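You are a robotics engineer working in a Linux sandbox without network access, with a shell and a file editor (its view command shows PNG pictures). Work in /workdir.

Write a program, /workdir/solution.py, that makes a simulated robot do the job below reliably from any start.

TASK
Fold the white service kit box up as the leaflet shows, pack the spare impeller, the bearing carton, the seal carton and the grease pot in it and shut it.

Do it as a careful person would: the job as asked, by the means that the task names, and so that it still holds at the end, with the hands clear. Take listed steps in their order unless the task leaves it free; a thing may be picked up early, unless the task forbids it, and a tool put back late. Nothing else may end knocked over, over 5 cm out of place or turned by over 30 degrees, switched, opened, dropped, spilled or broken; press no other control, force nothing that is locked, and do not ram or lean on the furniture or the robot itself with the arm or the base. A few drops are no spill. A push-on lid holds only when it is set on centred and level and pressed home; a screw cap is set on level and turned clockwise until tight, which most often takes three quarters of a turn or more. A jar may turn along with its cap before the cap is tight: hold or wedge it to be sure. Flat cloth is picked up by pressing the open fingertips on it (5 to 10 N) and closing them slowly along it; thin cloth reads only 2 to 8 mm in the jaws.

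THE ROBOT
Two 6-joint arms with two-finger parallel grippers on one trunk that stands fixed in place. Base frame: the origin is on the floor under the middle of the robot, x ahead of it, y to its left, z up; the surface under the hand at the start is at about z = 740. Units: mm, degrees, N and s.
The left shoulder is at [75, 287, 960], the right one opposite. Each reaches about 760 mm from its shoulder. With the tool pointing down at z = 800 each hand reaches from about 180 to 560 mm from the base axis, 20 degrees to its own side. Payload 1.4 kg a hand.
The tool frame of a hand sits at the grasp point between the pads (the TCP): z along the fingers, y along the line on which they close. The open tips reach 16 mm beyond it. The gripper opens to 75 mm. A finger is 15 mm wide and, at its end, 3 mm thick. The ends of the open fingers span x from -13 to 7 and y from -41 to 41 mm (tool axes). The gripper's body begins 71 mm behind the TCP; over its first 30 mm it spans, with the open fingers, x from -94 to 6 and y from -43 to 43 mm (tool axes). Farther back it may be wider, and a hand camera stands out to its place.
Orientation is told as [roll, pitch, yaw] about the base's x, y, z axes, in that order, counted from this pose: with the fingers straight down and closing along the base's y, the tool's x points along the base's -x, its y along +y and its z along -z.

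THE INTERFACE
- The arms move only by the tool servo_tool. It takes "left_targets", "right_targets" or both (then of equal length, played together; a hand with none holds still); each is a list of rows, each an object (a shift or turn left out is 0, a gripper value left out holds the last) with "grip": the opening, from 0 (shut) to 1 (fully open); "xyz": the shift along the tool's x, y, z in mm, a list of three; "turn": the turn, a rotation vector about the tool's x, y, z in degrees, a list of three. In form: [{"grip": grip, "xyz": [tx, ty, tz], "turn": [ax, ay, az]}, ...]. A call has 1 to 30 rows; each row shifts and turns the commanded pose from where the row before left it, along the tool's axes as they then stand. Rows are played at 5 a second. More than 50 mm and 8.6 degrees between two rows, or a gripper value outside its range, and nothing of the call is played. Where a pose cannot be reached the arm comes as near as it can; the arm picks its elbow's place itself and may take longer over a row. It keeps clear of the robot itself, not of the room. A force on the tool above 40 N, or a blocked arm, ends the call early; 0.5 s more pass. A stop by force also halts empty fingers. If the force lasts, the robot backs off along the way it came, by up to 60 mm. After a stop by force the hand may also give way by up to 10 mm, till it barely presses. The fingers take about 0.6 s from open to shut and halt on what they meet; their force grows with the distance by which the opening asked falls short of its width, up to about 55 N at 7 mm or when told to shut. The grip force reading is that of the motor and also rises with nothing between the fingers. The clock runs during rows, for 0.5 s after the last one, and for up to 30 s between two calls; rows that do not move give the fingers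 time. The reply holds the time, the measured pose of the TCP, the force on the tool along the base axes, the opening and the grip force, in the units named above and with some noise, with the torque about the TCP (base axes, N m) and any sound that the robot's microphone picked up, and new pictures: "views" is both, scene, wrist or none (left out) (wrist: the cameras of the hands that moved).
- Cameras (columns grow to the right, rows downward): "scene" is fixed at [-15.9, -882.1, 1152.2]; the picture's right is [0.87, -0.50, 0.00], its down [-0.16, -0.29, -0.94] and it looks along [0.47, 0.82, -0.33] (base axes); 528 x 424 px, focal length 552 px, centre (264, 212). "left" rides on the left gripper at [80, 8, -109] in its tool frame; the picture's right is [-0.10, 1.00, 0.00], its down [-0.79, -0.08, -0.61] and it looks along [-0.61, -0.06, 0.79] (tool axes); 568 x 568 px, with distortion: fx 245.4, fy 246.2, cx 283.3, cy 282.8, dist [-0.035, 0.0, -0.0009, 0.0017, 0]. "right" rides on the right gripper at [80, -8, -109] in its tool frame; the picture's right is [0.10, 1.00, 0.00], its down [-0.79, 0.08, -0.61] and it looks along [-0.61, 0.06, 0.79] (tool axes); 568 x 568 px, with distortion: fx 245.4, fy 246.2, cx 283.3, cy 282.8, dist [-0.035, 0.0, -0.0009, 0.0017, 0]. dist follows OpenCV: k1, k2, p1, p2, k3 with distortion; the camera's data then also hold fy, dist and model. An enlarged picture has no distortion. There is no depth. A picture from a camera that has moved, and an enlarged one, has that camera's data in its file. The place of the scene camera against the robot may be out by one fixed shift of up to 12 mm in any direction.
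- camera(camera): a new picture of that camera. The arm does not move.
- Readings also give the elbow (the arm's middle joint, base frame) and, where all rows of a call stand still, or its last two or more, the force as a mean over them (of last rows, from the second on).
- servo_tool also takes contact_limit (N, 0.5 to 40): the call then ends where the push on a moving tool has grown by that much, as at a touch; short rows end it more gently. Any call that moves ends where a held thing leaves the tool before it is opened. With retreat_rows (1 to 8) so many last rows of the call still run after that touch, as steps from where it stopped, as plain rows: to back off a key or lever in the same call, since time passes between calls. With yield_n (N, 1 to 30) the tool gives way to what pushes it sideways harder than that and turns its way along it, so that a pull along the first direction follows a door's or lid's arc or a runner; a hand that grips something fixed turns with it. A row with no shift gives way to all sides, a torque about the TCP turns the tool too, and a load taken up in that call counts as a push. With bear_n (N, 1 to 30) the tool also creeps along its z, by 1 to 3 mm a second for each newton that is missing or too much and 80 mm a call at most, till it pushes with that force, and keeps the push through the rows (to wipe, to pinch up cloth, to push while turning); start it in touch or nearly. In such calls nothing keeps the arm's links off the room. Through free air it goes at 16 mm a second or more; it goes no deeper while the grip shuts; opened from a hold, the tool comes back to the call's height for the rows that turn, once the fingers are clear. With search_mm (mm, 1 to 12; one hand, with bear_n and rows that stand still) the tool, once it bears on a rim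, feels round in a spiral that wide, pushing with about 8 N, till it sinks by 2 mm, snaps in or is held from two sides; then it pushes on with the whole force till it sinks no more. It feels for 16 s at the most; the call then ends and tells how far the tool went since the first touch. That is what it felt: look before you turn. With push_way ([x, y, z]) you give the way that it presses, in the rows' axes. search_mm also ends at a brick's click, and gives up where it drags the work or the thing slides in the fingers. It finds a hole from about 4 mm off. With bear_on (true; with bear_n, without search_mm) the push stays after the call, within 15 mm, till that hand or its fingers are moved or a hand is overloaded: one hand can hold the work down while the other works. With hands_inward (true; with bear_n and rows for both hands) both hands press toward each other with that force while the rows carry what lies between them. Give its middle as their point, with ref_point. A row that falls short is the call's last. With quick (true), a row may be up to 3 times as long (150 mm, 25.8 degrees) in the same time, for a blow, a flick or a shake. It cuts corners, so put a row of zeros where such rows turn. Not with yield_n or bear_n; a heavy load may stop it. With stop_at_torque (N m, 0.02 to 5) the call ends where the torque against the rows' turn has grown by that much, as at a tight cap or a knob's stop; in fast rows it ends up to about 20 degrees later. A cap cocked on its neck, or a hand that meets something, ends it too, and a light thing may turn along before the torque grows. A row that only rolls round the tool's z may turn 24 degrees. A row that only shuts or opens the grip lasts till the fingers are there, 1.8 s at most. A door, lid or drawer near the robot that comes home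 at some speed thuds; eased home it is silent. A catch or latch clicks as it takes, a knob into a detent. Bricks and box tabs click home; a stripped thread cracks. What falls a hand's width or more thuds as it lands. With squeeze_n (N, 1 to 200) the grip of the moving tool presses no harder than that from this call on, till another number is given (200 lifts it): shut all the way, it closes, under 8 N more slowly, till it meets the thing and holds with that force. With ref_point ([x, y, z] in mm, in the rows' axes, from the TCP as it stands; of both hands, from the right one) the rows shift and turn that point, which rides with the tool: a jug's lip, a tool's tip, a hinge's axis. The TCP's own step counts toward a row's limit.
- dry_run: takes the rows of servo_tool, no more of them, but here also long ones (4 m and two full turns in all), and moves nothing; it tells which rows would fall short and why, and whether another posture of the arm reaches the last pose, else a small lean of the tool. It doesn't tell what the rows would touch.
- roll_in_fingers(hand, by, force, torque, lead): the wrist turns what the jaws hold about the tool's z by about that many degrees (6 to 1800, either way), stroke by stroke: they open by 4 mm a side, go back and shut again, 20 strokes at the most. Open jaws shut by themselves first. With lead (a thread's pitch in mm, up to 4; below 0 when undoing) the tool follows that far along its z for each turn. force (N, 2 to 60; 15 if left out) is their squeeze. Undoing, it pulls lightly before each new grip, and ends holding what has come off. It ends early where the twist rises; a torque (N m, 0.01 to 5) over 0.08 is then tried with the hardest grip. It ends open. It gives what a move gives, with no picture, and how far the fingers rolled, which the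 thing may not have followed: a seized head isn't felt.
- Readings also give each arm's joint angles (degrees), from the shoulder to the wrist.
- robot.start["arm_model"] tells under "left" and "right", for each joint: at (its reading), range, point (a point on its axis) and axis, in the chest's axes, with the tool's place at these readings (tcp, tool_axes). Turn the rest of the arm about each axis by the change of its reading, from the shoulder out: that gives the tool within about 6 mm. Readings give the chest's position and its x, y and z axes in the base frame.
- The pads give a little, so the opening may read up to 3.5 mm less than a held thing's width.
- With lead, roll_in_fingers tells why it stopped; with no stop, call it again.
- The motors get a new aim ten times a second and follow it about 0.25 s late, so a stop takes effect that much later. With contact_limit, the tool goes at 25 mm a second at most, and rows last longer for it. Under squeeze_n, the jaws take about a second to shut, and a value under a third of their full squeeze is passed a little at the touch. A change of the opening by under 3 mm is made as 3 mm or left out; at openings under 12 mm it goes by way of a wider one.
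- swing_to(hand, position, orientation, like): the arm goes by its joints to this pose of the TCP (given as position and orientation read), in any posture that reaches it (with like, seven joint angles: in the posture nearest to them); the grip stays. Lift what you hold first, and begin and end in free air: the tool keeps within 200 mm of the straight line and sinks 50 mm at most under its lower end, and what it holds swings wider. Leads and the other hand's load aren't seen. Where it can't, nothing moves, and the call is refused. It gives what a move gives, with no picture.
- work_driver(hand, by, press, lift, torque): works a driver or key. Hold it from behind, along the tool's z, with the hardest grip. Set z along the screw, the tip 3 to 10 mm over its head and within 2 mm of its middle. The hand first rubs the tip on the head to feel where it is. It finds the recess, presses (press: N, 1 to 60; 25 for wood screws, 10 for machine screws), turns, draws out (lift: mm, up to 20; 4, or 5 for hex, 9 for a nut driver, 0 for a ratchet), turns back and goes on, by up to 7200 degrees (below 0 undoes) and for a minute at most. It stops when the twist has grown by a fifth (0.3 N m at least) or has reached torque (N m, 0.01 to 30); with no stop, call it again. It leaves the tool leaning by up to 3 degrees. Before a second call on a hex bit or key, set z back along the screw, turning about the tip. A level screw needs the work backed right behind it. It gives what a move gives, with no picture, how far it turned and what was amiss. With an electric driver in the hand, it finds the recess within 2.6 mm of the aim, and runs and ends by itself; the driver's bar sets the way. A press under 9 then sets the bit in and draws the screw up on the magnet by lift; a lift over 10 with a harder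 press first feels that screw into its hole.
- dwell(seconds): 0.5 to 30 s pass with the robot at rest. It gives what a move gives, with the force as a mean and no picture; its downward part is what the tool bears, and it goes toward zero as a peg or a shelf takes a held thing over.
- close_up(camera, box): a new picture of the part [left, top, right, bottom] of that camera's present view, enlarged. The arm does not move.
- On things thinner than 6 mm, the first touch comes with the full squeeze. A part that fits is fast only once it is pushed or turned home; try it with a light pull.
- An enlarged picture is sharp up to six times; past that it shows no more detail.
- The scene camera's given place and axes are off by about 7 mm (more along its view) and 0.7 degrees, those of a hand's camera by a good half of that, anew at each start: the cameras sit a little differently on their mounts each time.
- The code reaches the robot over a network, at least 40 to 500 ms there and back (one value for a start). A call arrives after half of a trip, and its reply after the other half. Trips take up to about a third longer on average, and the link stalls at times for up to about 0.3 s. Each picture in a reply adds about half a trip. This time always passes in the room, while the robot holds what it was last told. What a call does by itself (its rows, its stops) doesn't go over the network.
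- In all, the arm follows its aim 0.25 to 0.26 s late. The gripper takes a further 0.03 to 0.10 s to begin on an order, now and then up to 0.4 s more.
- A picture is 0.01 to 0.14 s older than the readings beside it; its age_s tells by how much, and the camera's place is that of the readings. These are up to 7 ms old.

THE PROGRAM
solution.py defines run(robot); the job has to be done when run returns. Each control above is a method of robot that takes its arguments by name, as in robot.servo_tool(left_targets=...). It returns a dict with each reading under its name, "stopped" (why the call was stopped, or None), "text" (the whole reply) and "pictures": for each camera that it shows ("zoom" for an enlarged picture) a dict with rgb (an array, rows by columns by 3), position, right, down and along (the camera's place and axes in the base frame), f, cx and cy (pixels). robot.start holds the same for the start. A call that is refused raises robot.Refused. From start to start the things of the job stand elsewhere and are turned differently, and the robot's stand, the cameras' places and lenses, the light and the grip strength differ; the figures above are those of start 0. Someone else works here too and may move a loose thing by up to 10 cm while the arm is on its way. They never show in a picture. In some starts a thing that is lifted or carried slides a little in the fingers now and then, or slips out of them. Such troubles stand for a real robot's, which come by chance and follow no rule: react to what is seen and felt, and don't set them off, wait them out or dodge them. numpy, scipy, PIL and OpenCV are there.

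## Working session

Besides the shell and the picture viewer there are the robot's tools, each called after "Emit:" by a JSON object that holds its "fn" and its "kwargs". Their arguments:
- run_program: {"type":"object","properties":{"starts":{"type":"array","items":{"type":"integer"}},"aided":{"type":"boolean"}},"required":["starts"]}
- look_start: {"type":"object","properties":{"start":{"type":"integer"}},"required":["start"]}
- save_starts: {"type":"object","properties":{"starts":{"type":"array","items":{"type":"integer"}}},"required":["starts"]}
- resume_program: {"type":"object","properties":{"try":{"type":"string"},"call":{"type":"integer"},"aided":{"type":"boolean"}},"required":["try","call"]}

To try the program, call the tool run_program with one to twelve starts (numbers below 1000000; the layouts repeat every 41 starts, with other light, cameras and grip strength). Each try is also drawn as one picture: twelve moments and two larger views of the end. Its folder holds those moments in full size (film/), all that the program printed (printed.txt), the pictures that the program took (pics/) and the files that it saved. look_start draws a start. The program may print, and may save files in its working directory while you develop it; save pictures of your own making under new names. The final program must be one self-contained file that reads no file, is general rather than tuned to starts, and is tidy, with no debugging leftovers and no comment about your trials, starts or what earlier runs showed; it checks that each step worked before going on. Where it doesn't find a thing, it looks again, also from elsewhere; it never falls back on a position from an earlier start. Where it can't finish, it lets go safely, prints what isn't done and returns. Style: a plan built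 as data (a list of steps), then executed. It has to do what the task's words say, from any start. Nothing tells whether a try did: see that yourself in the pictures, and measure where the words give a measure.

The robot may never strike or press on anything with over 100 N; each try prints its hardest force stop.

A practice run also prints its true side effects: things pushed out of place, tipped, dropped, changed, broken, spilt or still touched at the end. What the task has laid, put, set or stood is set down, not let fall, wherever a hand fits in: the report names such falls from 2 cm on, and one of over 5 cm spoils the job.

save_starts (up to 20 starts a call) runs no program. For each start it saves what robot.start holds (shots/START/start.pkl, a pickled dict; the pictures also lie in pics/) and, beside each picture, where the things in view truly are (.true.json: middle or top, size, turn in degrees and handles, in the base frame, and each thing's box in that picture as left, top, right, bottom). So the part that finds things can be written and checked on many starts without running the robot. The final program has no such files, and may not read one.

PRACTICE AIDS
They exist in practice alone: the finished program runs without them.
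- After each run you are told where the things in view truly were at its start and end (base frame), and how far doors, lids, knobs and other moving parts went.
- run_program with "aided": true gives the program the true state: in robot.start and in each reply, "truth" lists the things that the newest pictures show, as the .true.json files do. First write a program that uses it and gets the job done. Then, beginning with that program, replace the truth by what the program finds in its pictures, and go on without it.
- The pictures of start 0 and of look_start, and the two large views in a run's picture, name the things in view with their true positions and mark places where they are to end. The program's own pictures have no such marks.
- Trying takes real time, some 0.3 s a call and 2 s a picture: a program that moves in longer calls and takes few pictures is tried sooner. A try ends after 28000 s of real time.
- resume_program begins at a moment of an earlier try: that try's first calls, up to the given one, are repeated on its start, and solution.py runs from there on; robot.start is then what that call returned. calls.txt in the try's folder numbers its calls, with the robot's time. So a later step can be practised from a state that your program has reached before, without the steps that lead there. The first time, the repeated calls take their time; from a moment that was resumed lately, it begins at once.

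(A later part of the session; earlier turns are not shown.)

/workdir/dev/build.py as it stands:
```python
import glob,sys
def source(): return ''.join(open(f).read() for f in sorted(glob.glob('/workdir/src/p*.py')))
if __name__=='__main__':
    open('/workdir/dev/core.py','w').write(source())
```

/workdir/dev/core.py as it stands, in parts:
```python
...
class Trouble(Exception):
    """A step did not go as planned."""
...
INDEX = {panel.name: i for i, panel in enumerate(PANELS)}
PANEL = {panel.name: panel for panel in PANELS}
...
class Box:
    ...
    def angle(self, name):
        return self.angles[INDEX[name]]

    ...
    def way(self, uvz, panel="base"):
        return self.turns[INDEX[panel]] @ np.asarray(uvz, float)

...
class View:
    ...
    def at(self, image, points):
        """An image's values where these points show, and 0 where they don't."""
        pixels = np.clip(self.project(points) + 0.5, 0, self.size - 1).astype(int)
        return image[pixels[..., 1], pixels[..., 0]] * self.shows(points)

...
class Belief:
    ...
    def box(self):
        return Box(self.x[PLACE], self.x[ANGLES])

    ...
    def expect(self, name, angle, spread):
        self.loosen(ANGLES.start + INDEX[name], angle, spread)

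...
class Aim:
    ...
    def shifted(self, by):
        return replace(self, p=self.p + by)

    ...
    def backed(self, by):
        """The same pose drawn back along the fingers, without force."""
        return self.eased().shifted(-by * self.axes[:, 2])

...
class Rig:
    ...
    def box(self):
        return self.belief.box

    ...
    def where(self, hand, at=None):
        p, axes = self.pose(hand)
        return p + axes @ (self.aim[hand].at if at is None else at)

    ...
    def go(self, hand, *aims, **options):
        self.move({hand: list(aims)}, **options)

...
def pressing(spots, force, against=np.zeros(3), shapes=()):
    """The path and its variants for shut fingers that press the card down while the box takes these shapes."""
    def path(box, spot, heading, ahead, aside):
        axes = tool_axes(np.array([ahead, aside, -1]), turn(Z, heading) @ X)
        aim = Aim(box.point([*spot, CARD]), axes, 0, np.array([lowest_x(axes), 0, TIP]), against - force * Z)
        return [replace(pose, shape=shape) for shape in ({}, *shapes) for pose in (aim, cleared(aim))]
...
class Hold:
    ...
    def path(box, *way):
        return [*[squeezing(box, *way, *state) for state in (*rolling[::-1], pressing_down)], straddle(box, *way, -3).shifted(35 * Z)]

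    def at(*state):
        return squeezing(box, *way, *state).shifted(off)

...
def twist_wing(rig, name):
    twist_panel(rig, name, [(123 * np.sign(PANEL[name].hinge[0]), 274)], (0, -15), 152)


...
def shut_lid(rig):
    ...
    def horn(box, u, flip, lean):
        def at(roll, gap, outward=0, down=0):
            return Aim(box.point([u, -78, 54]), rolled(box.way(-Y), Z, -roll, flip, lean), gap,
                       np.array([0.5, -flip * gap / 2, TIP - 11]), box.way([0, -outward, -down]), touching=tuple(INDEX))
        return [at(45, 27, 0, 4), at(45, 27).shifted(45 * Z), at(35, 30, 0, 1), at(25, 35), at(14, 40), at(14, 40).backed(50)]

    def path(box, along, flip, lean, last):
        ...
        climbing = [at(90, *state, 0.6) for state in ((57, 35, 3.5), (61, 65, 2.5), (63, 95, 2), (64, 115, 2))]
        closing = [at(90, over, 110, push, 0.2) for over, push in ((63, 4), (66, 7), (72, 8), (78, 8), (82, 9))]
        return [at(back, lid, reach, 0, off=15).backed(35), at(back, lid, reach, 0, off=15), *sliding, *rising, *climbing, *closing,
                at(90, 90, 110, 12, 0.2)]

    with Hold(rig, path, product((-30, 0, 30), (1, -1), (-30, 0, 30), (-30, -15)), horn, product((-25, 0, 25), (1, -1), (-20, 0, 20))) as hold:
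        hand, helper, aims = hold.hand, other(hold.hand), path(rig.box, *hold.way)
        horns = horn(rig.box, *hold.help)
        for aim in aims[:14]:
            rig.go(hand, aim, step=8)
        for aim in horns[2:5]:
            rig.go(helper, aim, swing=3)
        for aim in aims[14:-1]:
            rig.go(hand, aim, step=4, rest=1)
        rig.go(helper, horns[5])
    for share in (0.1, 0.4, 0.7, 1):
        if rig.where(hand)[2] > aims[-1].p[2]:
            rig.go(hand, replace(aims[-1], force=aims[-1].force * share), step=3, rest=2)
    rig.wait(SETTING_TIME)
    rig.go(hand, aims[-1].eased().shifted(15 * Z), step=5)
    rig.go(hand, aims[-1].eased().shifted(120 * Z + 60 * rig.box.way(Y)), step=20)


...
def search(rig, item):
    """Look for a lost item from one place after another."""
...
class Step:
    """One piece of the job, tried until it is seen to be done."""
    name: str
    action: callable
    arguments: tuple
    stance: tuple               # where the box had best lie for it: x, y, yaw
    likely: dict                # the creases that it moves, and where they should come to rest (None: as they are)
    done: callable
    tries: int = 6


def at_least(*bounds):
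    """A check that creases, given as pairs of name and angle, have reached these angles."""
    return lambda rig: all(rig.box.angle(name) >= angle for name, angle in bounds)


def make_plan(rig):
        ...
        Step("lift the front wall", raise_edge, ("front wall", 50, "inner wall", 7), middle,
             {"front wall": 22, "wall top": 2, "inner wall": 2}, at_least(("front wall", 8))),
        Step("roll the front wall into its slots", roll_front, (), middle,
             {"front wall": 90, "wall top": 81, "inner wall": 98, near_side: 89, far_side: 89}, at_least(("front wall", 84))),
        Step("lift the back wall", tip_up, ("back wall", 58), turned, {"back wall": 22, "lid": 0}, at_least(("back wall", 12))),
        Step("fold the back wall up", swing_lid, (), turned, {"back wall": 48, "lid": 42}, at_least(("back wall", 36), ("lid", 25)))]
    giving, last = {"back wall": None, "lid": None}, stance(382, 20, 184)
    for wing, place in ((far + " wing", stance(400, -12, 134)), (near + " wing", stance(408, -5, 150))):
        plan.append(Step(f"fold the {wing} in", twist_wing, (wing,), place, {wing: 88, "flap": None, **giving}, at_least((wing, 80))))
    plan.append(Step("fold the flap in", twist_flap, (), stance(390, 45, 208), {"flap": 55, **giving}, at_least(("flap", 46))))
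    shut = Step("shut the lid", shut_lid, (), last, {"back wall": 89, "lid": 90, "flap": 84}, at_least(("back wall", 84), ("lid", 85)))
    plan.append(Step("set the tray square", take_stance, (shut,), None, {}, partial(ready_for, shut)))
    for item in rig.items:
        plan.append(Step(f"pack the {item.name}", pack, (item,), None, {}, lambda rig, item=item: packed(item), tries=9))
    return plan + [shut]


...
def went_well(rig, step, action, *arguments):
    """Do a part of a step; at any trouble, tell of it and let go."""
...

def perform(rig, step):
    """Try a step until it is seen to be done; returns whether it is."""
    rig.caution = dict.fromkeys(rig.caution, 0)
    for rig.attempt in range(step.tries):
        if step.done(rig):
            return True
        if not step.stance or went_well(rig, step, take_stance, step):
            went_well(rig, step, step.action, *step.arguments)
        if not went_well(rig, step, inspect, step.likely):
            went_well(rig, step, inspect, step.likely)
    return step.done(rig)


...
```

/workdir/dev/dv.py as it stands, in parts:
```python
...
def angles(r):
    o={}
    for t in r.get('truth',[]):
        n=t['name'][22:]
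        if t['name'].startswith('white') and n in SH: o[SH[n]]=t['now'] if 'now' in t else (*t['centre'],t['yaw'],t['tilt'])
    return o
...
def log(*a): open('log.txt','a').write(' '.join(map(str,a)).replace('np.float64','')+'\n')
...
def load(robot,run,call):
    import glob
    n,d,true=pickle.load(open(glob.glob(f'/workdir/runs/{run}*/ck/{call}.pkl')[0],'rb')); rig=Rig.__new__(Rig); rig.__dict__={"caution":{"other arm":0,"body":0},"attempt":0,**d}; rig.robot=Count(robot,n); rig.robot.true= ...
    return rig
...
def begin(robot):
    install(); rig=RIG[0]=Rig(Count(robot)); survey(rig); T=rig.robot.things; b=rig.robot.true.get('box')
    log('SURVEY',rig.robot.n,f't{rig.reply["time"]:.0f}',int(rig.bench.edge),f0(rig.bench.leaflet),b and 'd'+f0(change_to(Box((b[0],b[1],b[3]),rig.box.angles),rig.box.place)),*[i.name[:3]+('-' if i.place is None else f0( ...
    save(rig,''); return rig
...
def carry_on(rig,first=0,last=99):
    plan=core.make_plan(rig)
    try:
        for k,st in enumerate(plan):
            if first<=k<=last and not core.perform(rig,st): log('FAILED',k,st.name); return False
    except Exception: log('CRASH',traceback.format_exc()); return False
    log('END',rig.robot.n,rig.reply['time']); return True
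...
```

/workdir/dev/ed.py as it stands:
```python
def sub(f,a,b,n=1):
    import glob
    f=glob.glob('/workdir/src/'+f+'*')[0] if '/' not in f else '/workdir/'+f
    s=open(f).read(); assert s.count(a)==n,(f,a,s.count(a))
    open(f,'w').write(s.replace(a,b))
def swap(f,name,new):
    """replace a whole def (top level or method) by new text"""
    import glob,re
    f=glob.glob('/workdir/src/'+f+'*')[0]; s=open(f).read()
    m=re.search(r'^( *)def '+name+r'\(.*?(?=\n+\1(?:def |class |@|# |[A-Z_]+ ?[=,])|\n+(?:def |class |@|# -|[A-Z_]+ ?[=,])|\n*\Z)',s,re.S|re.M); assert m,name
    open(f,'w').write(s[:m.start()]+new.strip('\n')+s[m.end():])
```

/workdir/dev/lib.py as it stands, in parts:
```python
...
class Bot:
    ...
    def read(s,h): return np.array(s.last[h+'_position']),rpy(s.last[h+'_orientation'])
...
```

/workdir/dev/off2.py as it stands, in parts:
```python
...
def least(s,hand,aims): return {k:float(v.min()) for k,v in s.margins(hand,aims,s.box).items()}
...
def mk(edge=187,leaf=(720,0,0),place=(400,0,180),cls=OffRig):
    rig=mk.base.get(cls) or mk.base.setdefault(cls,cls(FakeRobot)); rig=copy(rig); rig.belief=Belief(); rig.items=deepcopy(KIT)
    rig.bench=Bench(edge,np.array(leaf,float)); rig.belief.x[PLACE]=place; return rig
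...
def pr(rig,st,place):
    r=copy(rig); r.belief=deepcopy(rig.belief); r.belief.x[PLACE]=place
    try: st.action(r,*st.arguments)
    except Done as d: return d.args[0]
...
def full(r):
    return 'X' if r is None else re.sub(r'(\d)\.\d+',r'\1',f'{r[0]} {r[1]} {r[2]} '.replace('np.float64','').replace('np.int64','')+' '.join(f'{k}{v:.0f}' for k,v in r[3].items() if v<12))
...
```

```bash
cd /workdir; sed -n 414,440p runs/085_start14/log.txt | cut -c1-140; awk '/STEP.*right wing/{f=1} /STEP.*flap/{f=0} f' runs/081_start27/log.txt | grep -E "twist|pair|pinch" | cut -c1-140; awk '/STEP.*right wing/{f=1} /STEP.*flap/{f=0} f' runs/085_start8/log.txt | grep -E "twist|pair|pinch" | cut -c1-140; grep -o -E "[RL]S=[0-9]+" runs/085_start14/log.txt | tail -5;  grep -o -E "[RL]S=[0-9]+" runs/081_start27/log.txt | tail -5
```

```text
STEP 486 fold the right wing in
  choose ('left', (0, -83.2, -1, -30))
490 travel l@18,-79,72 e-2,4,1 r0,0,0 F-3,-2,0 w30/0
492 carry l@1,-86,36 e1,-3,0 r0,0,1 F-3,0,0 w30/0
493 pinch l@-4,-87,39 e-4,-4,3 r0,0,1 F-3,-1,-0 w9/36 box402,-50,742,128,0 IW=94 RBE=90
494 carry l@59,-108,39 e-3,0,3 r0,0,0 F1,1,1 w9/36 box404,-8,742,150,0
495 carry l@14,-84,77 e-6,-1,6 r0,1,1 F2,0,1 w30/0 WT=86
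496 travel l@262,-222,263 e-1,1,3 r-1,1,0 F1,-1,1 w75/0
SEEN 498 t1159 s0.85 BW=47 IW=94/98 LID=36 WT=86/90 @404,-8,150 d-7,1,1
  pair ('right', (((123.0), 274), 1, 15, 20, 0), ((55, -45), 90, -0.2, -0.4))
499 travel r@117,147,207 e2,0,0 r0,1,1 F0,2,-1 w40/0
501 travel l@55,-59,81 e-1,5,2 r0,0,-1 F-2,0,-1 w0/42
502 land l@56,-46,15 e1,-1,2 r0,-1,1 F1,1,-1 w0/43
503 land l@55,-46,2 e0,-1,-1 r0,0,1 F0,0,-1 w0/42 BW=46
504 land l@55,-46,1 e0,0,-0 r-1,0,1 F0,-1,-14 w0/42
LOOK 506 0.32 0.79
507 twist_pan r@124,141,171 e1,2,-3 r1,0,-0 F0,0,-2 w40/0
508 pinch r@121,128,173 e0,0,-2 r0,0,-1 F0,-2,-0 w2/55 RW=19 LID=36 BW=48
509 twist_pan r@116,121,174 e1,2,-3 r1,0,1 F-1,-2,0 w2/33 RW=39
510 twist_pan r@107,113,174 e1,2,-3 r1,0,1 F0,-2,0 w2/34 RW=62
511 twist_pan r@95,110,175 e1,1,-3 r1,0,0 F0,-2,1 w2/34 RW=84
512 twist_pan r@84,111,175 e2,1,-3 r1,0,1 F-1,-4,-0 w2/34 RW=106
513 twist_pan r@74,116,174 e2,1,-3 r1,0,1 F1,0,-1 w2/34 RW=128 FL=-16
514 twist_pan r@67,126,173 e3,1,-2 r1,1,3 F0,2,-0 w2/34 RW=147 FL=-26
516 twist_pan r@94,113,209 e3,-6,3 r-2,0,1 F-1,-1,0 w22/0 FL=-12 RW=86
517 __exit__ l@49,-65,81 e-7,-2,3 r-1,1,0 F1,1,1 w0/42
518 travel r@-53,332,259 e1,2,-1 r0,1,0 F1,0,-1 w75/0
529 pinch l@-1,-83,37 e-1,0,1 r0,0,1 F-2,0,-1 w9/29
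  pair ('right', (((123.0), 274), 1, 15, 20, 0), ((55, -45), 90, -0.2, -0.4))
542 twist_pan r@120,135,172 e-3,-1,-1 r0,0,-1 F0,1,-1 w40/0
543 pinch r@117,126,172 e-4,0,-2 r1,0,-1 F0,-1,1 w2/55 RW=19 LID=36
544 twist_pan r@114,117,173 e-1,1,-2 r1,1,1 F0,-1,0 w2/34 RW=40
545 twist_pan r@106,110,174 e0,1,-3 r1,0,1 F-1,-2,-0 w2/34 RW=62
546 twist_pan r@95,107,174 e1,1,-3 r1,0,1 F-1,-3,-1 w2/34 RW=84
547 twist_pan r@85,108,174 e2,1,-3 r1,0,1 F-1,-2,-0 w2/33 RW=106 FL=-7
548 twist_pan r@76,113,173 e4,0,-3 r1,0,2 F0,1,-0 w2/33 RW=127 FL=-19
549 twist_pan r@72,123,172 e8,1,-3 r1,-1,5 F-2,1,0 w3/36 box409,-10,741,148,0 RW=144 FL=-25
551 twist_pan r@93,108,208 e1,-8,3 r-2,0,1 F0,1,1 w22/0 FL=-11 RW=84
469 pinch l@-5,-86,35 e-5,-3,-1 r0,0,1 F-2,-1,0 w9/37 box400,-14,742,134,0 IW=93
  pair ('right', (((123.0), 274), 1, 0, 20, 0), ((55, -45), 135, 0.1, -0.4))
482 twist_pan r@122,133,174 e-1,1,-0 r0,0,-0 F1,-1,-1 w40/0
483 pinch r@121,122,175 e0,0,-0 r0,0,-1 F-2,-2,-0 w2/55 RW=20 LID=37
484 twist_pan r@116,113,175 e0,1,-0 r1,0,1 F1,-1,0 w2/35 RW=40
485 twist_pan r@108,107,176 e2,2,-1 r0,0,1 F1,-2,1 w2/34 RW=62
486 twist_pan r@97,103,176 e3,2,-1 r0,-1,1 F-1,-3,0 w2/35 RW=84
487 twist_pan r@86,104,176 e4,1,-0 r0,-1,0 F-2,-2,-1 w2/34 RW=107
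488 twist_pan r@77,108,176 e4,-1,-0 r0,-1,0 F1,2,0 w2/34 RW=129
489 twist_pan r@70,117,175 e5,-1,-0 r0,-1,2 F-1,2,-0 w2/34 RW=149 FL=-15 LID=36
491 twist_pan r@89,100,209 e-2,-4,3 r-1,1,1 F-1,0,1 w22/0 FL=-5 RW=88
LS=90
LS=90
RS=90
LS=89
RS=89
LS=89
LS=90
RS=89
RS=90
RS=89
```

```bash
cd /workdir; python3 - <<'E'
import glob,re
for d in sorted(glob.glob('runs/08[15]*/log.txt')):
    L=open(d).read().split('STEP')
    sh=[s for s in L if 'shut the lid' in s.split('\n')[0]]
    if not sh: continue
    ls=[l for l in sh[0].split('\n') if ' shut_lid ' in l]
    o=[]
    for l in ls[8:22]:
        m=re.search(r'@(-?\d+),(-?\d+),(-?\d+) e(-?\d+),(-?\d+),(-?\d+)',l); o.append(f'{m.group(5)},{m.group(6)}')
    print(d.split('/')[1][4:],sh[0].count('SEEN'),*o[:6],'|',*o[6:9],'|',*o[9:], re.findall(r'land .*@(\S+)',sh[0])[-1])
E
cat > /tmp/a.py <<'E'
import sys; sys.path.insert(0,'/workdir/dev')
from off2 import *
import dv
n,d,t=pickle.load(open('/workdir/runs/085_start10/ck/556.pkl','rb'))
o=mk(); o.belief=deepcopy(d['belief']); o.bench=d['bench']
for name,pl in (('left wing',(400,-12,134)),('right wing',(408,-5,150))):
 for last in (152,155,158):
  st=Step('w',twist_panel,(name, [(123 * np.sign(PANEL[name].hinge[0]), 274)], (0,-15), last),None,{},None)
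  for bw,lid in ((47,38),):
    o.belief.expect('back wall',bw,1); o.belief.expect('lid',lid,1); print(name,last,bw,lid,full(pr(o,st,pl)))
E
python3 /tmp/a.py
```

```text
start1 2 -2,-2 -1,-2 -4,1 -3,2 -4,1 -6,-2 | 0,-4 -4,-3 -3,-2 | -6,-5 -4,-2 -4,-9 -3,-6 1,-1 27,-75,51
start12 1 -3,-2 -2,-1 -4,-1 0,-1 9,-4 3,-3 | -5,-2 -7,-2 -9,-2 | -4,-11 -1,-3 2,6 3,13 -6,-4 0,-77,51
start13 1 -1,-2 -4,-3 -3,-2 -3,-2 1,-2 -5,-2 | -6,-5 -8,-5 -13,-6 | -7,-7 -3,3 0,14 1,21 -6,-2 6,-80,55
start17 1 -3,-4 -8,3 -5,1 -3,-2 -3,-2 -8,-2 | -8,-5 -10,-5 -13,-6 | -7,-10 -3,-2 0,8 1,16 -8,-2 -3,-78,53
start19 1 -3,1 -8,3 -3,1 -2,0 -1,-0 -6,-0 | -12,-7 -15,-8 -20,-6 | 6,16 7,26 -3,12 -2,20 -12,0 -21,-83,57
start20 1 0,-3 -1,-3 -1,-4 0,-3 6,-3 0,-3 | -6,-3 -8,-3 -11,-4 | -6,-9 -2,2 1,13 2,19 -7,-3 2,-78,52
start27 1 -2,-4 -2,-5 -2,-4 4,-5 11,-6 5,-5 | -5,-4 -8,-4 -11,-4 | -4,-13 1,-4 4,7 5,15 -8,-4 0,-78,52
start32 1 1,-4 1,-6 -6,0 -5,0 -3,-1 -7,-2 | -1,-4 -4,-4 -4,-3 | -9,-7 -6,-4 -5,-9 -4,-6 1,-2 -1,-74,49
start35 1 -3,-1 -9,3 -6,1 -4,-1 -5,0 -9,-1 | -6,-4 -8,-4 -10,-2 | -8,-7 -5,-4 -4,-1 -3,4 -2,1 2,-79,52
start4 1 0,-2 -4,-2 -4,-1 6,-4 13,-6 7,-5 | -6,-2 -9,-3 -12,-3 | 0,-7 4,3 6,13 7,20 -6,-1 21,-76,55
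start0 1 6,-4 15,-7 26,-9 39,-12 50,-16 44,-16 | 3,27 8,27 6,22 | 22,-3 27,8 30,18 31,26 -28,-16 -23,-65,81
start11 1 1,-5 0,-4 -3,-3 4,-6 10,-7 3,-6 | -7,-4 -9,-3 -11,-4 | -2,-11 0,-7 2,-1 3,5 -3,-1 25,-78,52
start14 12 5,-1 7,0 32,-8 52,-12 67,-17 61,-17 | -25,-11 -27,-14 -18,-8 | 15,-1 19,10 22,21 22,28 -23,-14 24,-76,51
start2 1 0,-5 -5,1 -2,-1 0,-3 0,-5 -2,-8 | -8,-6 -8,-6 -10,-6 | -2,-13 1,-8 3,2 4,9 -5,-5 -26,-80,52
start3 1 -2,-4 -5,-3 -5,-1 2,-3 9,-5 3,-4 | -6,-3 -8,-2 -8,-3 | -4,-14 0,-4 3,7 4,15 -9,-5 -1,-77,52
start30 1 -4,-0 -5,-1 -3,1 6,-1 16,-5 10,-5 | -6,-2 -11,-6 -13,-3 | 2,-12 5,-3 8,-3 8,3 -1,2 0,-71,80
start5 1 -3,-2 -3,-4 -3,-3 3,-4 4,-2 -2,-3 | -4,-3 -6,-3 -9,-4 | -7,-12 -4,-4 -1,6 1,14 -4,0 2,-76,51
start7 1 0,-1 -2,-1 3,-1 11,-2 22,-7 16,-6 | -5,-5 -9,-7 -11,-6 | 7,-10 10,-5 13,4 15,12 -1,0 28,-73,70
start8 1 -2,-1 -4,6 -3,2 0,0 10,-3 5,-3 | -3,-6 -5,-6 -8,-7 | -3,-9 2,1 5,12 6,19 0,-3 28,-67,53
start9 1 2,-4 0,-3 0,-1 5,-1 12,-2 6,-2 | -2,-5 -5,-5 -10,-7 | 0,-5 4,5 6,16 7,23 -6,-8 1,-76,49
left wing 152 47 38 5 right ((((-123), 274), -1, 0, 0, -15), ((55, -45), 135, 0, 0)) card9
left wing 155 47 38 3 right ((((-123), 274), -1, 0, 0, -15), ((55, -45), 135, 0, 0)) card6
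left wing 158 47 38 1 right ((((-123), 274), -1, 0, 0, -15), ((55, -45), 135, 0, 0)) card2
right wing 152 47 38 4 right ((((123), 274), 1, 0, 20, -15), ((55, -45), 135, 0, -0)) card9
right wing 155 47 38 2 right ((((123), 274), 1, 0, 20, -15), ((55, -45), 135, 0, -0)) card6
right wing 158 47 38 0 right ((((123), 274), 1, 0, 20, -15), ((55, -45), 135, 0, -0)) card2
```

```bash
cd /workdir; cat > /tmp/e.py <<'E'
import sys; sys.path.insert(0,'/workdir/dev')
from ed import *
sub('p4','274)], (0, -15), 152)','274)], (0, -15), 154)')
sub('p4','''        return [at(45, 27, 0, 4), at(45, 27).shifted(45 * Z), at(35, 30, 0, 1), at(25, 35), at(14, 40), at(14, 40).backed(50)]
''','''        return [at(45, 40, 3), at(45, 40).shifted(60 * Z), at(45, 27, 4), at(35, 30, 1), at(25, 35), at(14, 40), at(14, 40).backed(50)]
''')
sub('p4','''        def at(roll, gap, outward=0, down=0):''','''        def at(roll, gap, down=0):''')
sub('p4','''box.way([0, -outward, -down]), touching=tuple(INDEX))''','''-down * Z, touching=tuple(INDEX))''')
sub('p4','''        for aim in aims[:14]:
            rig.go(hand, aim, step=8)
        for aim in horns[2:5]:
''','''        rig.go(helper, horns[2], step=4, rest=1)
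        for aim in aims[:14]:
            rig.go(hand, aim, step=8)
            if (rig.where(hand) - aim.p) @ rig.box.way(Y) > 28:
                raise Trouble("the lid is caught")
        for aim in horns[3:6]:
''')
sub('p4','rig.go(helper, horns[5])','rig.go(helper, horns[6])')
sub('p6','''    tries: int = 6


def at_least(*bounds):
    """A check that creases, given as pairs of name and angle, have reached these angles."""
    return lambda rig: all(rig.box.angle(name) >= angle for name, angle in bounds)
''','''    tries: int = 6
    afresh: tuple = ()          # earlier steps that are gone over again when it fails


def at_least(*bounds, leeway=0):
    """A check that creases, given as pairs of name and angle, have reached these angles, less the leeway for each try made."""
    return lambda rig: all(rig.box.angle(name) >= angle - leeway * min(rig.attempt, 3) for name, angle in bounds)
''')
sub('p6','''{wing: 88, "flap": None, **giving}, at_least((wing, 80))))''','''{wing: 89, "flap": None, **giving}, at_least((wing, 83), leeway=4)))''')
sub('p6','''    shut = Step("shut the lid", shut_lid, (), last, {"back wall": 89, "lid": 90, "flap": 84}, at_least(("back wall", 84), ("lid", 85)))
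''','''    shut = Step("shut the lid", shut_lid, (), last, {"back wall": 89, "lid": 90, "flap": 84},
                at_least(("back wall", 84), ("lid", 85)), afresh=tuple(plan[-3:]))
''')
sub('p6','''def perform(rig, step):
''','''def try_once(rig, step):
    """Bring the box to where a step can be done, do the step and look at what came of it."""
    if not step.stance or went_well(rig, step, take_stance, step):
        went_well(rig, step, step.action, *step.arguments)
    if not went_well(rig, step, inspect, step.likely):
        went_well(rig, step, inspect, step.likely)


def perform(rig, step):
''')
sub('p6','''        if not step.stance or went_well(rig, step, take_stance, step):
            went_well(rig, step, step.action, *step.arguments)
        if not went_well(rig, step, inspect, step.likely):
            went_well(rig, step, inspect, step.likely)
    return step.done(rig)
''','''        for part in (*step.afresh * (rig.attempt % 2), step):
            try_once(rig, part)
    return step.done(rig)
''')
E
python3 /tmp/e.py; python3 dev/build.py; python3 dev/tr 085 300 | grep -v "^==" | head -0; python3 dev/tr 085_start2 400; python3 dev/tr 085_start10 400;  python3 dev/tr 085_start11 400; cat dev/vl.py
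```

```text
== 085_start2
 #193 fold right front ear in: 223[RFE=83 RS=83] 240[RFE=86 RS=82]x2 280[RS=86/82] 298[RFE=90 RS=85]
 #470 fold back wall up: 479:box is not where it was 488[BW=19 LID=-2 WT=80/89] 497:box is not where it was 506[BW=20/23 LID=-2/-5 WT=80/88] 528[BW=49 LID=42 WT=80/88]
== 085_start10
 #117 fold right side up: 147[RS=10] 188[RS=21] 229[RS=83]
 #556 fold left wing in: 556:there is no place for box at which 558[BW=49 FL=-1 IW=97/85 LID=42] 558:there is no place for box at which 560[BW=49 FL=-1 IW=97/85 LID=42] 560:there is no place for box at which 562[BW=49 FL=-1/-4 IW=97/85 LID=42] 562:there is no place for box at which 564[BW=4 … ce for box at which 566[BW=49 FL=-1/-4 IW=97/85 LID=42] 566:there is no place for box at which 568[BW=49 FL=-1 IW=97/85 LID=42] FAILED
== 085_start11
 #270 fold left back ear in: 288[LBE=78 LS=77] 306[LBE=84 LS=77] 336[LBE=91 LS=83]
"""offline see_box on saved doubtful looks: vl.py RUN"""
from dv import *
import glob
for f in sorted(glob.glob('/workdir/runs/'+sys.argv[1]+'*/obs/look*.pkl')):
    if len(sys.argv)>2 and not any(c in f for c in sys.argv[2:]): continue
    belief,views,before,unsure,T=pickle.load(open(f,'rb')); v=big(views[0]); p0=belief.x[PLACE].copy(); s=belief.see_box(v); B=belief.box; t=T['box']
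    print(f.split('/')[3][4:],f[-8:-4],s and f'{s:.2f}',hasattr(v,'marks') and f'n{len(v.marks[1])} cut{RIM_CUT[v.marks[2]].sum()}','moved',f0(B.place-p0),'d',f0(change_to(Box((t[0],t[1],t[3]),B.angles),B.place)),*[f'{k}={x:.0f}/{B.angle(PN[k]):.0f}' for k,x in T.items() if k!='box' and abs(B.angle(PN[k])-x)>4])
    cv2.imwrite('/workdir/view/a.png',overlay(v,None))
```

```bash
cd /workdir; bash dev/seg 085_start2 466 490 150; python3 dev/vl.py 085_start2 look0_047; bash dev/seg 085_start10 125 189 130
```

```text
466ti r@-93,-56,59 e3,-4,-1 F1,0,0 w30/0 box428,15,741,19,0 BW=23
SEEN 470 t1082 s0.81 BW=23 LID=-0 WT=79/88 @428,15,19 d-11,0,-0
STEP 470 fold the back wall up
  pair ('left', (45, 1, -40, 0), ((-45, -40), 270, -0.2, 0.8))
471tr l@49,352,81 e4,-2,-4 F1,1,0 w0/40
473tr r@-47,-69,68 e1,0,-5 F2,0,0 w0/40
474la r@-43,-42,18 e2,-2,5 F0,-1,-5 w0/40
475la r@-38,-37,12 e7,3,9 r1,-2,0 F0,-1,-6 w0/40 BW=22
476la r@-38,-37,5 e0,0,-7 F2,-2,-12 w0/40 box428,14,748,19,5 IW=99
LOOK 479 0.22 0.42 0.33
SAYS 479 fold the back wall up: the box is not where it was
480le l@55,354,81 e4,1,-0 F2,1,0 w0/40 r@-36,-38,3 e3,-1,-2 F1,1,-2 w0/40 box429,10,741,20,0 BW=19
481le l@60,355,80 e5,1,-1 F3,1,0 w14/0
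482le l@57,381,130 e3,-1,-0 F0,0,0 w14/0
483le r@-33,-37,3 e3,0,-0 F2,0,-1 w14/0 box433,8,741,21,0
484le r@-36,-70,53 e2,-5,-1 F1,-1,1 w14/0 box434,5,741,21,0 LBE=90
485tr l@-31,335,260 e0,2,-0 F0,-1,-1 w75/0 RBE=90
486tr r@-240,-277,261 e-1,-4,1 F-1,1,-1 w75/0 LID=-2
SEEN 488 t1114 s0.83 BW=19 LID=-2 WT=80/89 @434,5,21 d-11,0,0
  pair ('left', (45, 1, -40, 0), ((-45, -40), 270, 0.1, 0.8))
489tr l@44,359,57 e-1,-2,-3 F0,1,-1 w0/38
start2 0479 0.22 n287 cut136 moved 0,0,0 d -11,1,-0 WT=80/88
126fo r@162,54,5 e4,4,-2 F0,-1,-2 w0/42
127fo r@159,51,3 e1,1,4 F-2,-3,-11 w0/42
128fo r@144,46,14 e-3,-4,2 F-6,-1,2 w0/42 RS=18
129fo r@94,35,47 e-37,-15,16 r-3,7,-1 F1,1,0 w0/41 box421,6,741,-172,0 RS=10
130tr r@76,34,61 e-45,-16,20 r-3,10,-1 F-3,0,0 w0/42
131tr r@98,41,44 e-40,-9,13 r-2,8,-1 F-1,-1,-1 w0/42
132tr r@84,38,50 e-43,-12,14 r-2,9,-1 F-1,-1,-1 w0/41
133tr r@80,39,47 e-37,-10,10 r-1,8,-0 F-2,-2,-1 w0/41
134tr r@76,45,41 e-31,-5,6 r-1,7,-0 F-2,-1,-0 w0/42
135tr r@74,47,33 e-25,-2,1 r0,6,-0 F-1,-1,-1 w0/42
136tr r@65,48,33 e-27,-2,-0 r0,6,-0 F-2,-1,0 w0/42
137tr r@63,50,28 e-27,0,-4 r0,5,-0 F-1,-1,-0 w0/42
138tr r@64,52,24 e-23,2,-8 r1,5,-0 F-2,-1,-1 w0/41
139tr r@63,52,26 e-22,2,-9 r1,5,-0 F-2,0,0 w0/42
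140tr r@62,53,27 e-21,3,-11 r1,5,-0 F0,0,1 w0/42
142fo r@107,47,81 e-4,-3,2 F0,0,1 w0/42
143__ l@31,-76,80 e-3,2,1 F0,0,0 w0/37
SEEN 147 t317 s0.96 RBE=0 RFE=0 RS=10 @421,6,-172 d7,4,0
  pair ('left', ((50, -120), 90, 0.1, -0.4), ((50, 220), 180, -0.2, 0))
151tr l@52,-121,42 e2,-1,-1 F0,0,-1 w0/39
152tr r@48,215,40 e-2,-5,-3 F-2,-1,-1 w0/41
154dr l@45,-121,3 e4,-4,-0 F-8,2,-14 w0/40 r@73,218,5 e-21,-1,2 r0,5,-0 F8,-1,-14 w0/42 box420,-1,742,-176,0
155dr l@36,-118,66 e-8,4,4 r1,2,-0 F-1,0,2 w0/39 r@68,217,66 e-5,-1,1 F-1,0,1 w0/42
SEEN 159 t346 s0.97 @420,-1,-176 d8,4,-0
  pair ('left', ((49.7), -1, -25, np.int64(-10), 0), (((46.5), (59.9)), 180, -0.2, 0.4))
160tr l@160,-53,28 e2,-3,-1 F0,-1,-1 w0/38
162tr r@42,72,77 e3,-5,-2 F-3,0,0 w0/42
163la r@51,60,11 e4,0,-2 F0,-1,-1 w0/41
164la r@49,59,6 e3,-1,3 F0,-2,-6 w0/42
165la r@49,59,7 e0,0,1 F2,0,-19 w0/42
167fo l@161,-57,4 e3,-7,-3 F0,1,-1 w0/38
168fo l@160,-55,-0 e2,-5,1 F-1,2,-9 w0/38
169fo l@147,-48,12 e1,1,2 F-6,1,2 w0/38 RS=19
170fo l@133,-52,27 e0,-2,-2 F-6,0,3 w0/38 box427,-1,741,-179,0 RS=36
171tr l@124,-52,37 e0,-2,-1 F-6,1,0 w0/38 RS=50
172tr l@79,-36,57 e-34,14,16 r3,7,1 F-2,1,1 w0/38 RS=21
173tr l@87,-41,44 e-39,8,12 r3,8,2 F1,0,-1 w0/37
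174tr l@83,-41,44 e-37,8,10 r2,8,1 F-2,1,-0 w0/38
175tr l@81,-46,38 e-30,3,6 r1,7,1 F-2,1,-0 w0/38
176tr l@78,-50,30 e-24,0,0 r0,5,1 F-3,2,-0 w0/38
177tr l@68,-51,30 e-26,-1,-1 r-1,5,1 F-1,1,0 w0/37
178tr l@67,-56,25 e-25,-6,-5 r-1,5,1 F-2,1,-0 w0/38
179tr l@68,-59,21 e-20,-9,-10 r-2,4,1 F-1,1,0 w0/38
180tr l@64,-58,24 e-21,-8,-11 r-2,5,1 F0,0,1 w0/37
181tr l@66,-59,25 e-19,-9,-12 r-2,4,1 F-1,0,0 w0/37
183fo l@111,-50,79 e-3,0,3 F0,1,1 w0/38
184__ r@39,76,82 e-4,1,-1 F0,0,1 w0/41
SEEN 188 t406 s0.96 RBE=-0 RFE=0 RS=21 @427,-1,-179 d8,4,0
  pair ('left', ((50, -120), 180, -0.2, 0), ((50, 220), 180, -0.2, 0))
```

View /workdir/view/a.png

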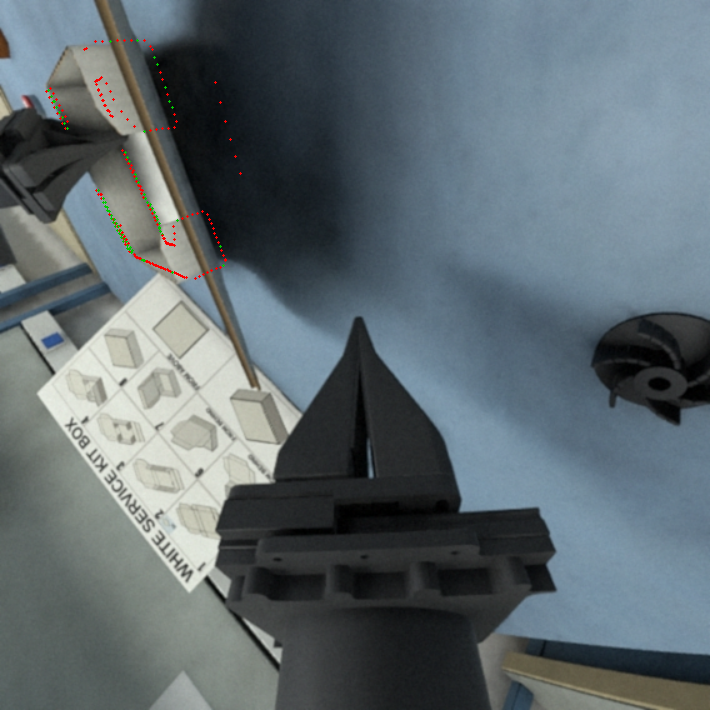

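```bash
cd /workdir; cat > /tmp/a.py <<'E'
import sys; sys.path.insert(0,'/workdir/dev')
from off2 import *
import dv
n,d,t=pickle.load(open('/workdir/runs/085_start2/ck/470.pkl','rb'))
o=mk(); o.belief=deepcopy(d['belief']); o.bench=d['bench']
st=Step('w',swing_lid,(),None,{},None); print(full(pr(o,st,o.box.place)))
path,ways=pressing([(-45,-40)],14)
print(least(o,'right',path(o.box,(-45,-40),270,-.2,.8)))
E
python3 /tmp/a.py; cat > solution.py <<'E'
import sys; sys.path.insert(0,'/workdir/dev')
from dv import *
def run(robot):
    carry_on(begin(robot))
E
nproc; cat dev/fake.py | head -50; time python3 dev/fake.py '[10,2]' 2>&1 | tail -50 | cut -c1-200
```

```text
1 left ((-45, 1, -40, 0), ((-45, -40), 225, -0, 0)) gap5
{'joints': 48.13991133394603, 'load': 21.741737992451135, 'lag': 13.752801793185895, 'body': 97.87293302489859, 'leaflet': 111.16559351056266, 'table': 50.28755781536097, 'edge': 131.16436022632413, 'card': 1.6974128515099105, 'things': inf}
2
"""offline dry run of the whole plan: ideal arms, no pictures. usage: fake.py STARTS [first last]"""
import sys; sys.path.insert(0,'/workdir/dev')
from core import *
import core,pickle,time,traceback,json,glob
np.set_printoptions(precision=0,suppress=True,linewidth=170)
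f0=lambda v:','.join(f'{c:.0f}' for c in v)
def truth(s):
    T={}
    for f in glob.glob(f'/workdir/shots/{s}/pics/*.true.json'):
        d=json.load(open(f))
        for t in (d if isinstance(d,list) else d['things']): T[t['name']]=t
    return T
BENCH={**pickle.load(open('/workdir/dev/bench0.pkl','rb')),**pickle.load(open('/workdir/dev/bench1.pkl','rb'))}
class FR:
    def __init__(s,n): s.start=pickle.load(open(f'/workdir/shots/{n}/start.pkl','rb')); s.start['pictures']={}
    def dwell(s,seconds): s.t+=seconds; return s.start
    t=0
OUT=[]
def who():
    f=sys._getframe(2)
    while f.f_code.co_name in ('go','move','track','land','play','travel','approach','park'): f=f.f_back
    return f.f_code.co_name+str(f.f_lineno)
class FRig(Rig):
    def link_angles(s,hand):
        if hand in s.aim: a=s.aim[hand]; return s.belief.link_angles(hand,a.tcp,a.axes)
        return joints_for(hand,*s.read_pose(hand))
    def opening(s,hand): return s.aim[hand].opening if hand in s.aim else 75
    def look(s,hand): s.robot.t+=1
    def play(s,poses,rows_per_call,persist=0,**o):
        n=len(next(iter(poses.values()))); s.robot.t+=.2*n+1
        C={h:arm_capsules(h,np.array([joints_for(h,p,a) for p,a,g in poses[h]] if h in poses else [joints_for(h,*s.command[h])]*n),np.array([g for p,a,g in poses[h]]) if h in poses else np.full(n,s.opening(h))) for h in HANDS}
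        w=who(); g=arm_gaps(C['left'],C['right']).min()
        if g<LEAST_GAP-2: OUT.append(f'{w}:gap{g:.0f}')
        for h in poses:
            b=body_room(C[h]).min(); l=(s.bench.leaflet_room(beads(C[h]))-BEAD_RADII).min()
            if b<-2: OUT.append(f'{w}:body{b:.0f}')
            if l<-5: OUT.append(f'{w}:leaf{l:.0f}')
            s.command[h]=poses[h][-1][:2]
def inspect(rig,likely):
    for k,v in likely.items() if not any('SAYS' in o for o in OUT) else (): rig.belief.expect(k,v,1)
    look_round(rig)
def look_round(rig):
    for hand in sorted(HANDS,key=lambda hand:-rig.aim[hand].p[2]): rig.park(hand)
    rig.robot.t+=2; return []
core.inspect=inspect; core.look_round=look_round; core.spot_items=lambda rig,views:0; core.sight_item=lambda rig,hand,item:0
core.print=lambda *a: OUT.append('SAYS '+' '.join(map(str,a)).split(': ')[-1][:50])
for name in ('carry','drag','set_aside'):
    def wrap(f,name=name):
        def g(rig,*a):
            r=f(rig,*a); OUT.append(name[0]+(f0(rig.box.place) if name!='set_aside' else ':'+a[0].name[:3])); return r
== 10 e240 L720,150,16 @537,98,-170 |0 s:bea s:sea s:gre d408,29,-181 |1 d421,36,-180 |2 c364,30,-173 |15 c382,20,-176 sim1418 cpu58
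== 2 e184 L660,110,-12 @347,-36,-4 |0 s:imp s:gre d427,-35,0 |2 c364,-65,0 |3 c364,-30,-7 |10 s:imp c415,20,20 |15 c382,-20,-4 sim1416 cpu46
real	1m44.973s
user	1m43.819s
sys	0m1.342s
```

Emit:
{"fn": "run_program", "kwargs": {"starts": [6,10,14,15,16,18,21,22,23,24,25,26], "aided": true}}

```text
start 6: the program ran to its end; ended at 1735 s after 780 calls; force stops 0; side effects: none; picture: runs/087_start6/film.png
truly, at the start (base frame, mm): white service kit box middle [405.0, 146.0, 741.0], turned 161.0 degrees; spare impeller middle [472.0, 438.0, 749.0], turned -32.0 degrees; white service kit box inside top [405.0, 145.0, 743.0], turned 161.0 degrees; bearing carton middle [663.0, 285.0, 748.0], turned 91.0 degrees; seal carton middle [286.0, -243.0, 749.0], turned 90.0 degrees; grease pot middle [435.0, -305.0, 749.0], turned 11.0 degrees; white service kit box right lid wing middle [227.0, -27.0, 741.0], turned to 0.0 degrees (shut 90.0, open 0.0); white service kit box lid middle [333.0, -61.0, 741.0], turned to 0.0 degrees (shut 90.0, open 0.0); white service kit box right front ear middle [327.0, 293.0, 741.0], turned to -0.0 degrees (shut 90.0, open 0.0); white service kit box right side middle [290.0, 186.0, 741.0], turned to 0.0 degrees (shut 90.0, open 0.0); white service kit box lid flap middle [299.0, -158.0, 741.0], turned to 0.0 degrees (shut 90.0, open 0.0); white service kit box right back ear middle [253.0, 81.0, 741.0], turned to 0.0 degrees (shut 90.0, open 0.0); white service kit box back wall middle [368.0, 40.0, 741.0], turned to -0.0 degrees (shut 90.0, open 0.0); white service kit box front wall middle [443.0, 252.0, 741.0], turned to -0.0 degrees (shut 90.0, open 0.0); white service kit box wall top middle [452.0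, 279.0, 741.0], turned to -0.0 degrees (shut 90.0, open 0.0); white service kit box inner wall middle [461.0, 306.0, 741.0], turned to -0.0 degrees (shut 90.0, open 0.0)
truly, at the end (base frame, mm): white service kit box middle [385.0, 46.0, 741.0], turned -173.0 degrees; white service kit box wall top middle [376.0, 129.0, 793.0], turned to 87.1 degrees (shut 90.0, open 0.0); white service kit box front wall middle [375.0, 132.0, 767.0], turned to 89.4 degrees (shut 90.0, open 0.0); white service kit box inner wall middle [376.0, 125.0, 768.0], turned to 92.1 degrees (shut 90.0, open 0.0); white service kit box right back ear middle [327.0, -45.0, 767.0], turned to 89.5 degrees (shut 90.0, open 0.0); white service kit box lid middle [386.0, 39.0, 790.0], turned to 94.3 degrees (shut 90.0, open 0.0); white service kit box right side middle [289.0, 35.0, 767.0], turned to 89.6 degrees (shut 90.0, open 0.0); white service kit box right lid wing middle [294.0, 31.0, 770.0], turned to 88.8 degrees (shut 90.0, open 0.0); white service kit box back wall middle [395.0, -42.0, 767.0], turned to 87.6 degrees (shut 90.0, open 0.0); white service kit box left side middle [481.0, 57.0, 767.0], turned to 90.5 degrees (shut 90.0, open 0.0); white service kit box left lid wing middle [477.0, 52.0, 770.0], turned to 89.3 degrees (shut 90.0, open 0.0)
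truly, parts that move: white service kit box right lid wing turns from 90 (shut) to 0 (open) degrees: 0 at the start, 0 to 152.7 on the way, 88.8 at the end; white service kit box lid turns from 90 (shut) to 0 (open) degrees: 0 at the start, -0.6 to 94.3 on the way, 94.3 at the end; white service kit box right front ear turns from 90 (shut) to 0 (open) degrees: -0 at the start, -20.7 to 154 on the way, 89.6 at the end; white service kit box right side turns from 90 (shut) to 0 (open) degrees: 0 at the start, 0 to 143.7 on the way, 89.6 at the end; white service kit box lid flap turns from 90 (shut) to 0 (open) degrees: 0 at the start, -20.9 to 98.8 on the way, 85.5 at the end; white service kit box right back ear turns from 90 (shut) to 0 (open) degrees: 0 at the start, -20.7 to 154.9 on the way, 89.5 at the end; white service kit box back wall turns from 90 (shut) to 0 (open) degrees: -0 at the start, -1.5 to 90.5 on the way, 87.6 at the end; white service kit box front wall turns from 90 (shut) to 0 (open) degrees: -0 at the start, -0.1 to 90.6 on the way, 89.4 at the end

start 10: the program ran to its end; ended at 1720 s after 801 calls; force stops 0; side effects: none; picture: runs/087_start10/film.png
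truly, at the start (base frame, mm): white service kit box middle [537.0, 98.0, 741.0], turned -170.0 degrees; spare impeller middle [498.0, 389.0, 749.0], turned -104.0 degrees; white service kit box inside top [537.0, 96.0, 743.0], turned -170.0 degrees; bearing carton middle [607.0, 359.0, 748.0], turned 131.0 degrees; seal carton middle [410.0, -272.0, 749.0], turned 172.0 degrees; grease pot middle [481.0, -371.0, 749.0], turned -26.0 degrees; white service kit box right front ear middle [397.0, 188.0, 741.0], turned to -0.0 degrees (shut 90.0, open 0.0); white service kit box right side middle [416.0, 77.0, 741.0], turned to 0.0 degrees (shut 90.0, open 0.0); white service kit box wall top middle [513.0, 237.0, 741.0], turned to -0.0 degrees (shut 90.0, open 0.0); white service kit box front wall middle [518.0, 208.0, 741.0], turned to -0.0 degrees (shut 90.0, open 0.0); white service kit box inner wall middle [508.0, 265.0, 741.0], turned to -0.0 degrees (shut 90.0, open 0.0); white service kit box right back ear middle [436.0, -33.0, 741.0], turned to 0.0 degrees (shut 90.0, open 0.0); white service kit box right lid wing middle [464.0, -141.0, 741.0], turned to 0.0 degrees (shut 90.0, open 0.0); white service kit box left front ear middle [638.0, 229.0, 741.0], turned to -0.0 degrees (shut 90.0, open 0.0); white service kit box back wall middle [556.0, -13.0, 741.0], turned to -0.0 degrees (shut 90.0, open 0.0); white service kit box left side middle [657.0, 119.0, 741.0], turned to 0.0 degrees (shut 90.0, open 0.0)
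truly, at the end (base frame, mm): white service kit box middle [371.0, 40.0, 741.0], turned -169.0 degrees; spare impeller middle [403.0, 86.0, 752.0], turned 56.0 degrees; bearing carton middle [321.0, 72.0, 751.0], turned 6.0 degrees; seal carton middle [413.0, 19.0, 752.0], turned 101.0 degrees; grease pot middle [323.0, 2.0, 752.0], turned -102.0 degrees; white service kit box wall top middle [354.0, 121.0, 793.0], turned to 78.3 degrees (shut 90.0, open 0.0); white service kit box front wall middle [354.0, 125.0, 767.0], turned to 89.6 degrees (shut 90.0, open 0.0); white service kit box inner wall middle [355.0, 118.0, 769.0], turned to 100.7 degrees (shut 90.0, open 0.0); white service kit box lid flap middle [356.0, 113.0, 767.0], turned to 85.7 degrees (shut 90.0, open 0.0); white service kit box right back ear middle [321.0, -56.0, 767.0], turned to 89.7 degrees (shut 90.0, open 0.0); white service kit box lid middle [372.0, 33.0, 790.0], turned to 94.0 degrees (shut 90.0, open 0.0); white service kit box back wall middle [388.0, -46.0, 767.0], turned to 87.6 degrees (shut 90.0, open 0.0); white service kit box right side middle [276.0, 20.0, 767.0], turned to 89.5 degrees (shut 90.0, open 0.0); white service kit box right lid wing middle [281.0, 17.0, 770.0], turned to 89.3 degrees (shut 90.0, open 0.0); white service kit box left side middle [466.0, 59.0, 767.0], turned to 89.6 degrees (shut 90.0, open 0.0); white service kit box left lid wing middle [462.0, 54.0, 770.0], turned to 88.6 degrees (shut 90.0, open 0.0)
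truly, parts that move: white service kit box right front ear turns from 90 (shut) to 0 (open) degrees: -0 at the start, -26.8 to 154.3 on the way, 89.6 at the end; white service kit box right side turns from 90 (shut) to 0 (open) degrees: 0 at the start, 0 to 145.9 on the way, 89.5 at the end; white service kit box wall top turns from 90 (shut) to 0 (open) degrees: -0 at the start, -0.1 to 97.1 on the way, 78.3 at the end; white service kit box front wall turns from 90 (shut) to 0 (open) degrees: -0 at the start, -0.1 to 90.6 on the way, 89.6 at the end; white service kit box inner wall turns from 90 (shut) to 0 (open) degrees: -0 at the start, -0 to 113.9 on the way, 100.7 at the end; white service kit box right back ear turns from 90 (shut) to 0 (open) degrees: 0 at the start, -26.7 to 154.2 on the way, 89.7 at the end; white service kit box right lid wing turns from 90 (shut) to 0 (open) degrees: 0 at the start, 0 to 153.3 on the way, 89.3 at the end; white service kit box left front ear turns from 90 (shut) to 0 (open) degrees: -0 at the start, -26 to 153.8 on the way, 89.6 at the end

start 14: the program ran to its end; ended at 1742 s after 805 calls; force stops 2, the hardest at 40 N; side effects: none; picture: runs/087_start14/film.png
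truly, at the start (base frame, mm): white service kit box middle [460.0, 13.0, 741.0], turned -169.0 degrees; spare impeller middle [481.0, 412.0, 749.0], turned -16.0 degrees; white service kit box inside top [461.0, 11.0, 743.0], turned -169.0 degrees; bearing carton middle [620.0, 283.0, 748.0], turned -97.0 degrees; seal carton middle [593.0, -372.0, 749.0], turned 50.0 degrees; grease pot middle [341.0, -362.0, 749.0], turned 20.0 degrees; white service kit box right back ear middle [363.0, -121.0, 741.0], turned to 0.0 degrees (shut 90.0, open 0.0); white service kit box right lid wing middle [394.0, -227.0, 741.0], turned to 0.0 degrees (shut 90.0, open 0.0); white service kit box right side middle [341.0, -11.0, 741.0], turned to 0.0 degrees (shut 90.0, open 0.0); white service kit box back wall middle [483.0, -97.0, 741.0], turned to -0.0 degrees (shut 90.0, open 0.0); white service kit box lid middle [503.0, -202.0, 741.0], turned to 0.0 degrees (shut 90.0, open 0.0); white service kit box right front ear middle [319.0, 99.0, 741.0], turned to -0.0 degrees (shut 90.0, open 0.0); white service kit box lid flap middle [524.0, -303.0, 741.0], turned to 0.0 degrees (shut 90.0, open 0.0); white service kit box front wall middle [438.0, 123.0, 741.0], turned to -0.0 degrees (shut 90.0, open 0.0); white service kit box left back ear middle [602.0, -73.0, 741.0], turned to 0.0 degrees (shut 90.0, open 0.0); white service kit box inner wall middle [427.0, 179.0, 741.0], turned to -0.0 degrees (shut 90.0, open 0.0)
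truly, at the end (base frame, mm): white service kit box middle [393.0, 40.0, 741.0], turned -168.0 degrees; spare impeller middle [421.0, 75.0, 752.0], turned -64.0 degrees; white service kit box inside top [394.0, 38.0, 743.0], turned -168.0 degrees; bearing carton middle [339.0, 68.0, 751.0], turned -169.0 degrees; white service kit box wall top middle [376.0, 121.0, 793.0], turned to 82.7 degrees (shut 90.0, open 0.0); white service kit box front wall middle [375.0, 125.0, 767.0], turned to 89.5 degrees (shut 90.0, open 0.0); white service kit box inner wall middle [376.0, 118.0, 768.0], turned to 96.7 degrees (shut 90.0, open 0.0); white service kit box lid flap middle [377.0, 113.0, 765.0], turned to 84.8 degrees (shut 90.0, open 0.0); white service kit box right back ear middle [345.0, -56.0, 767.0], turned to 89.5 degrees (shut 90.0, open 0.0); white service kit box lid middle [395.0, 33.0, 789.0], turned to 94.7 degrees (shut 90.0, open 0.0); white service kit box back wall middle [412.0, -46.0, 767.0], turned to 87.6 degrees (shut 90.0, open 0.0); white service kit box right side middle [299.0, 19.0, 767.0], turned to 90.3 degrees (shut 90.0, open 0.0); white service kit box right lid wing middle [304.0, 16.0, 769.0], turned to 88.5 degrees (shut 90.0, open 0.0); white service kit box left side middle [488.0, 60.0, 767.0], turned to 89.8 degrees (shut 90.0, open 0.0); white service kit box left lid wing middle [484.0, 55.0, 769.0], turned to 89.2 degrees (shut 90.0, open 0.0); white service kit box left back ear middle [477.0, -28.0, 767.0], turned to 89.5 degrees (shut 90.0, open 0.0)
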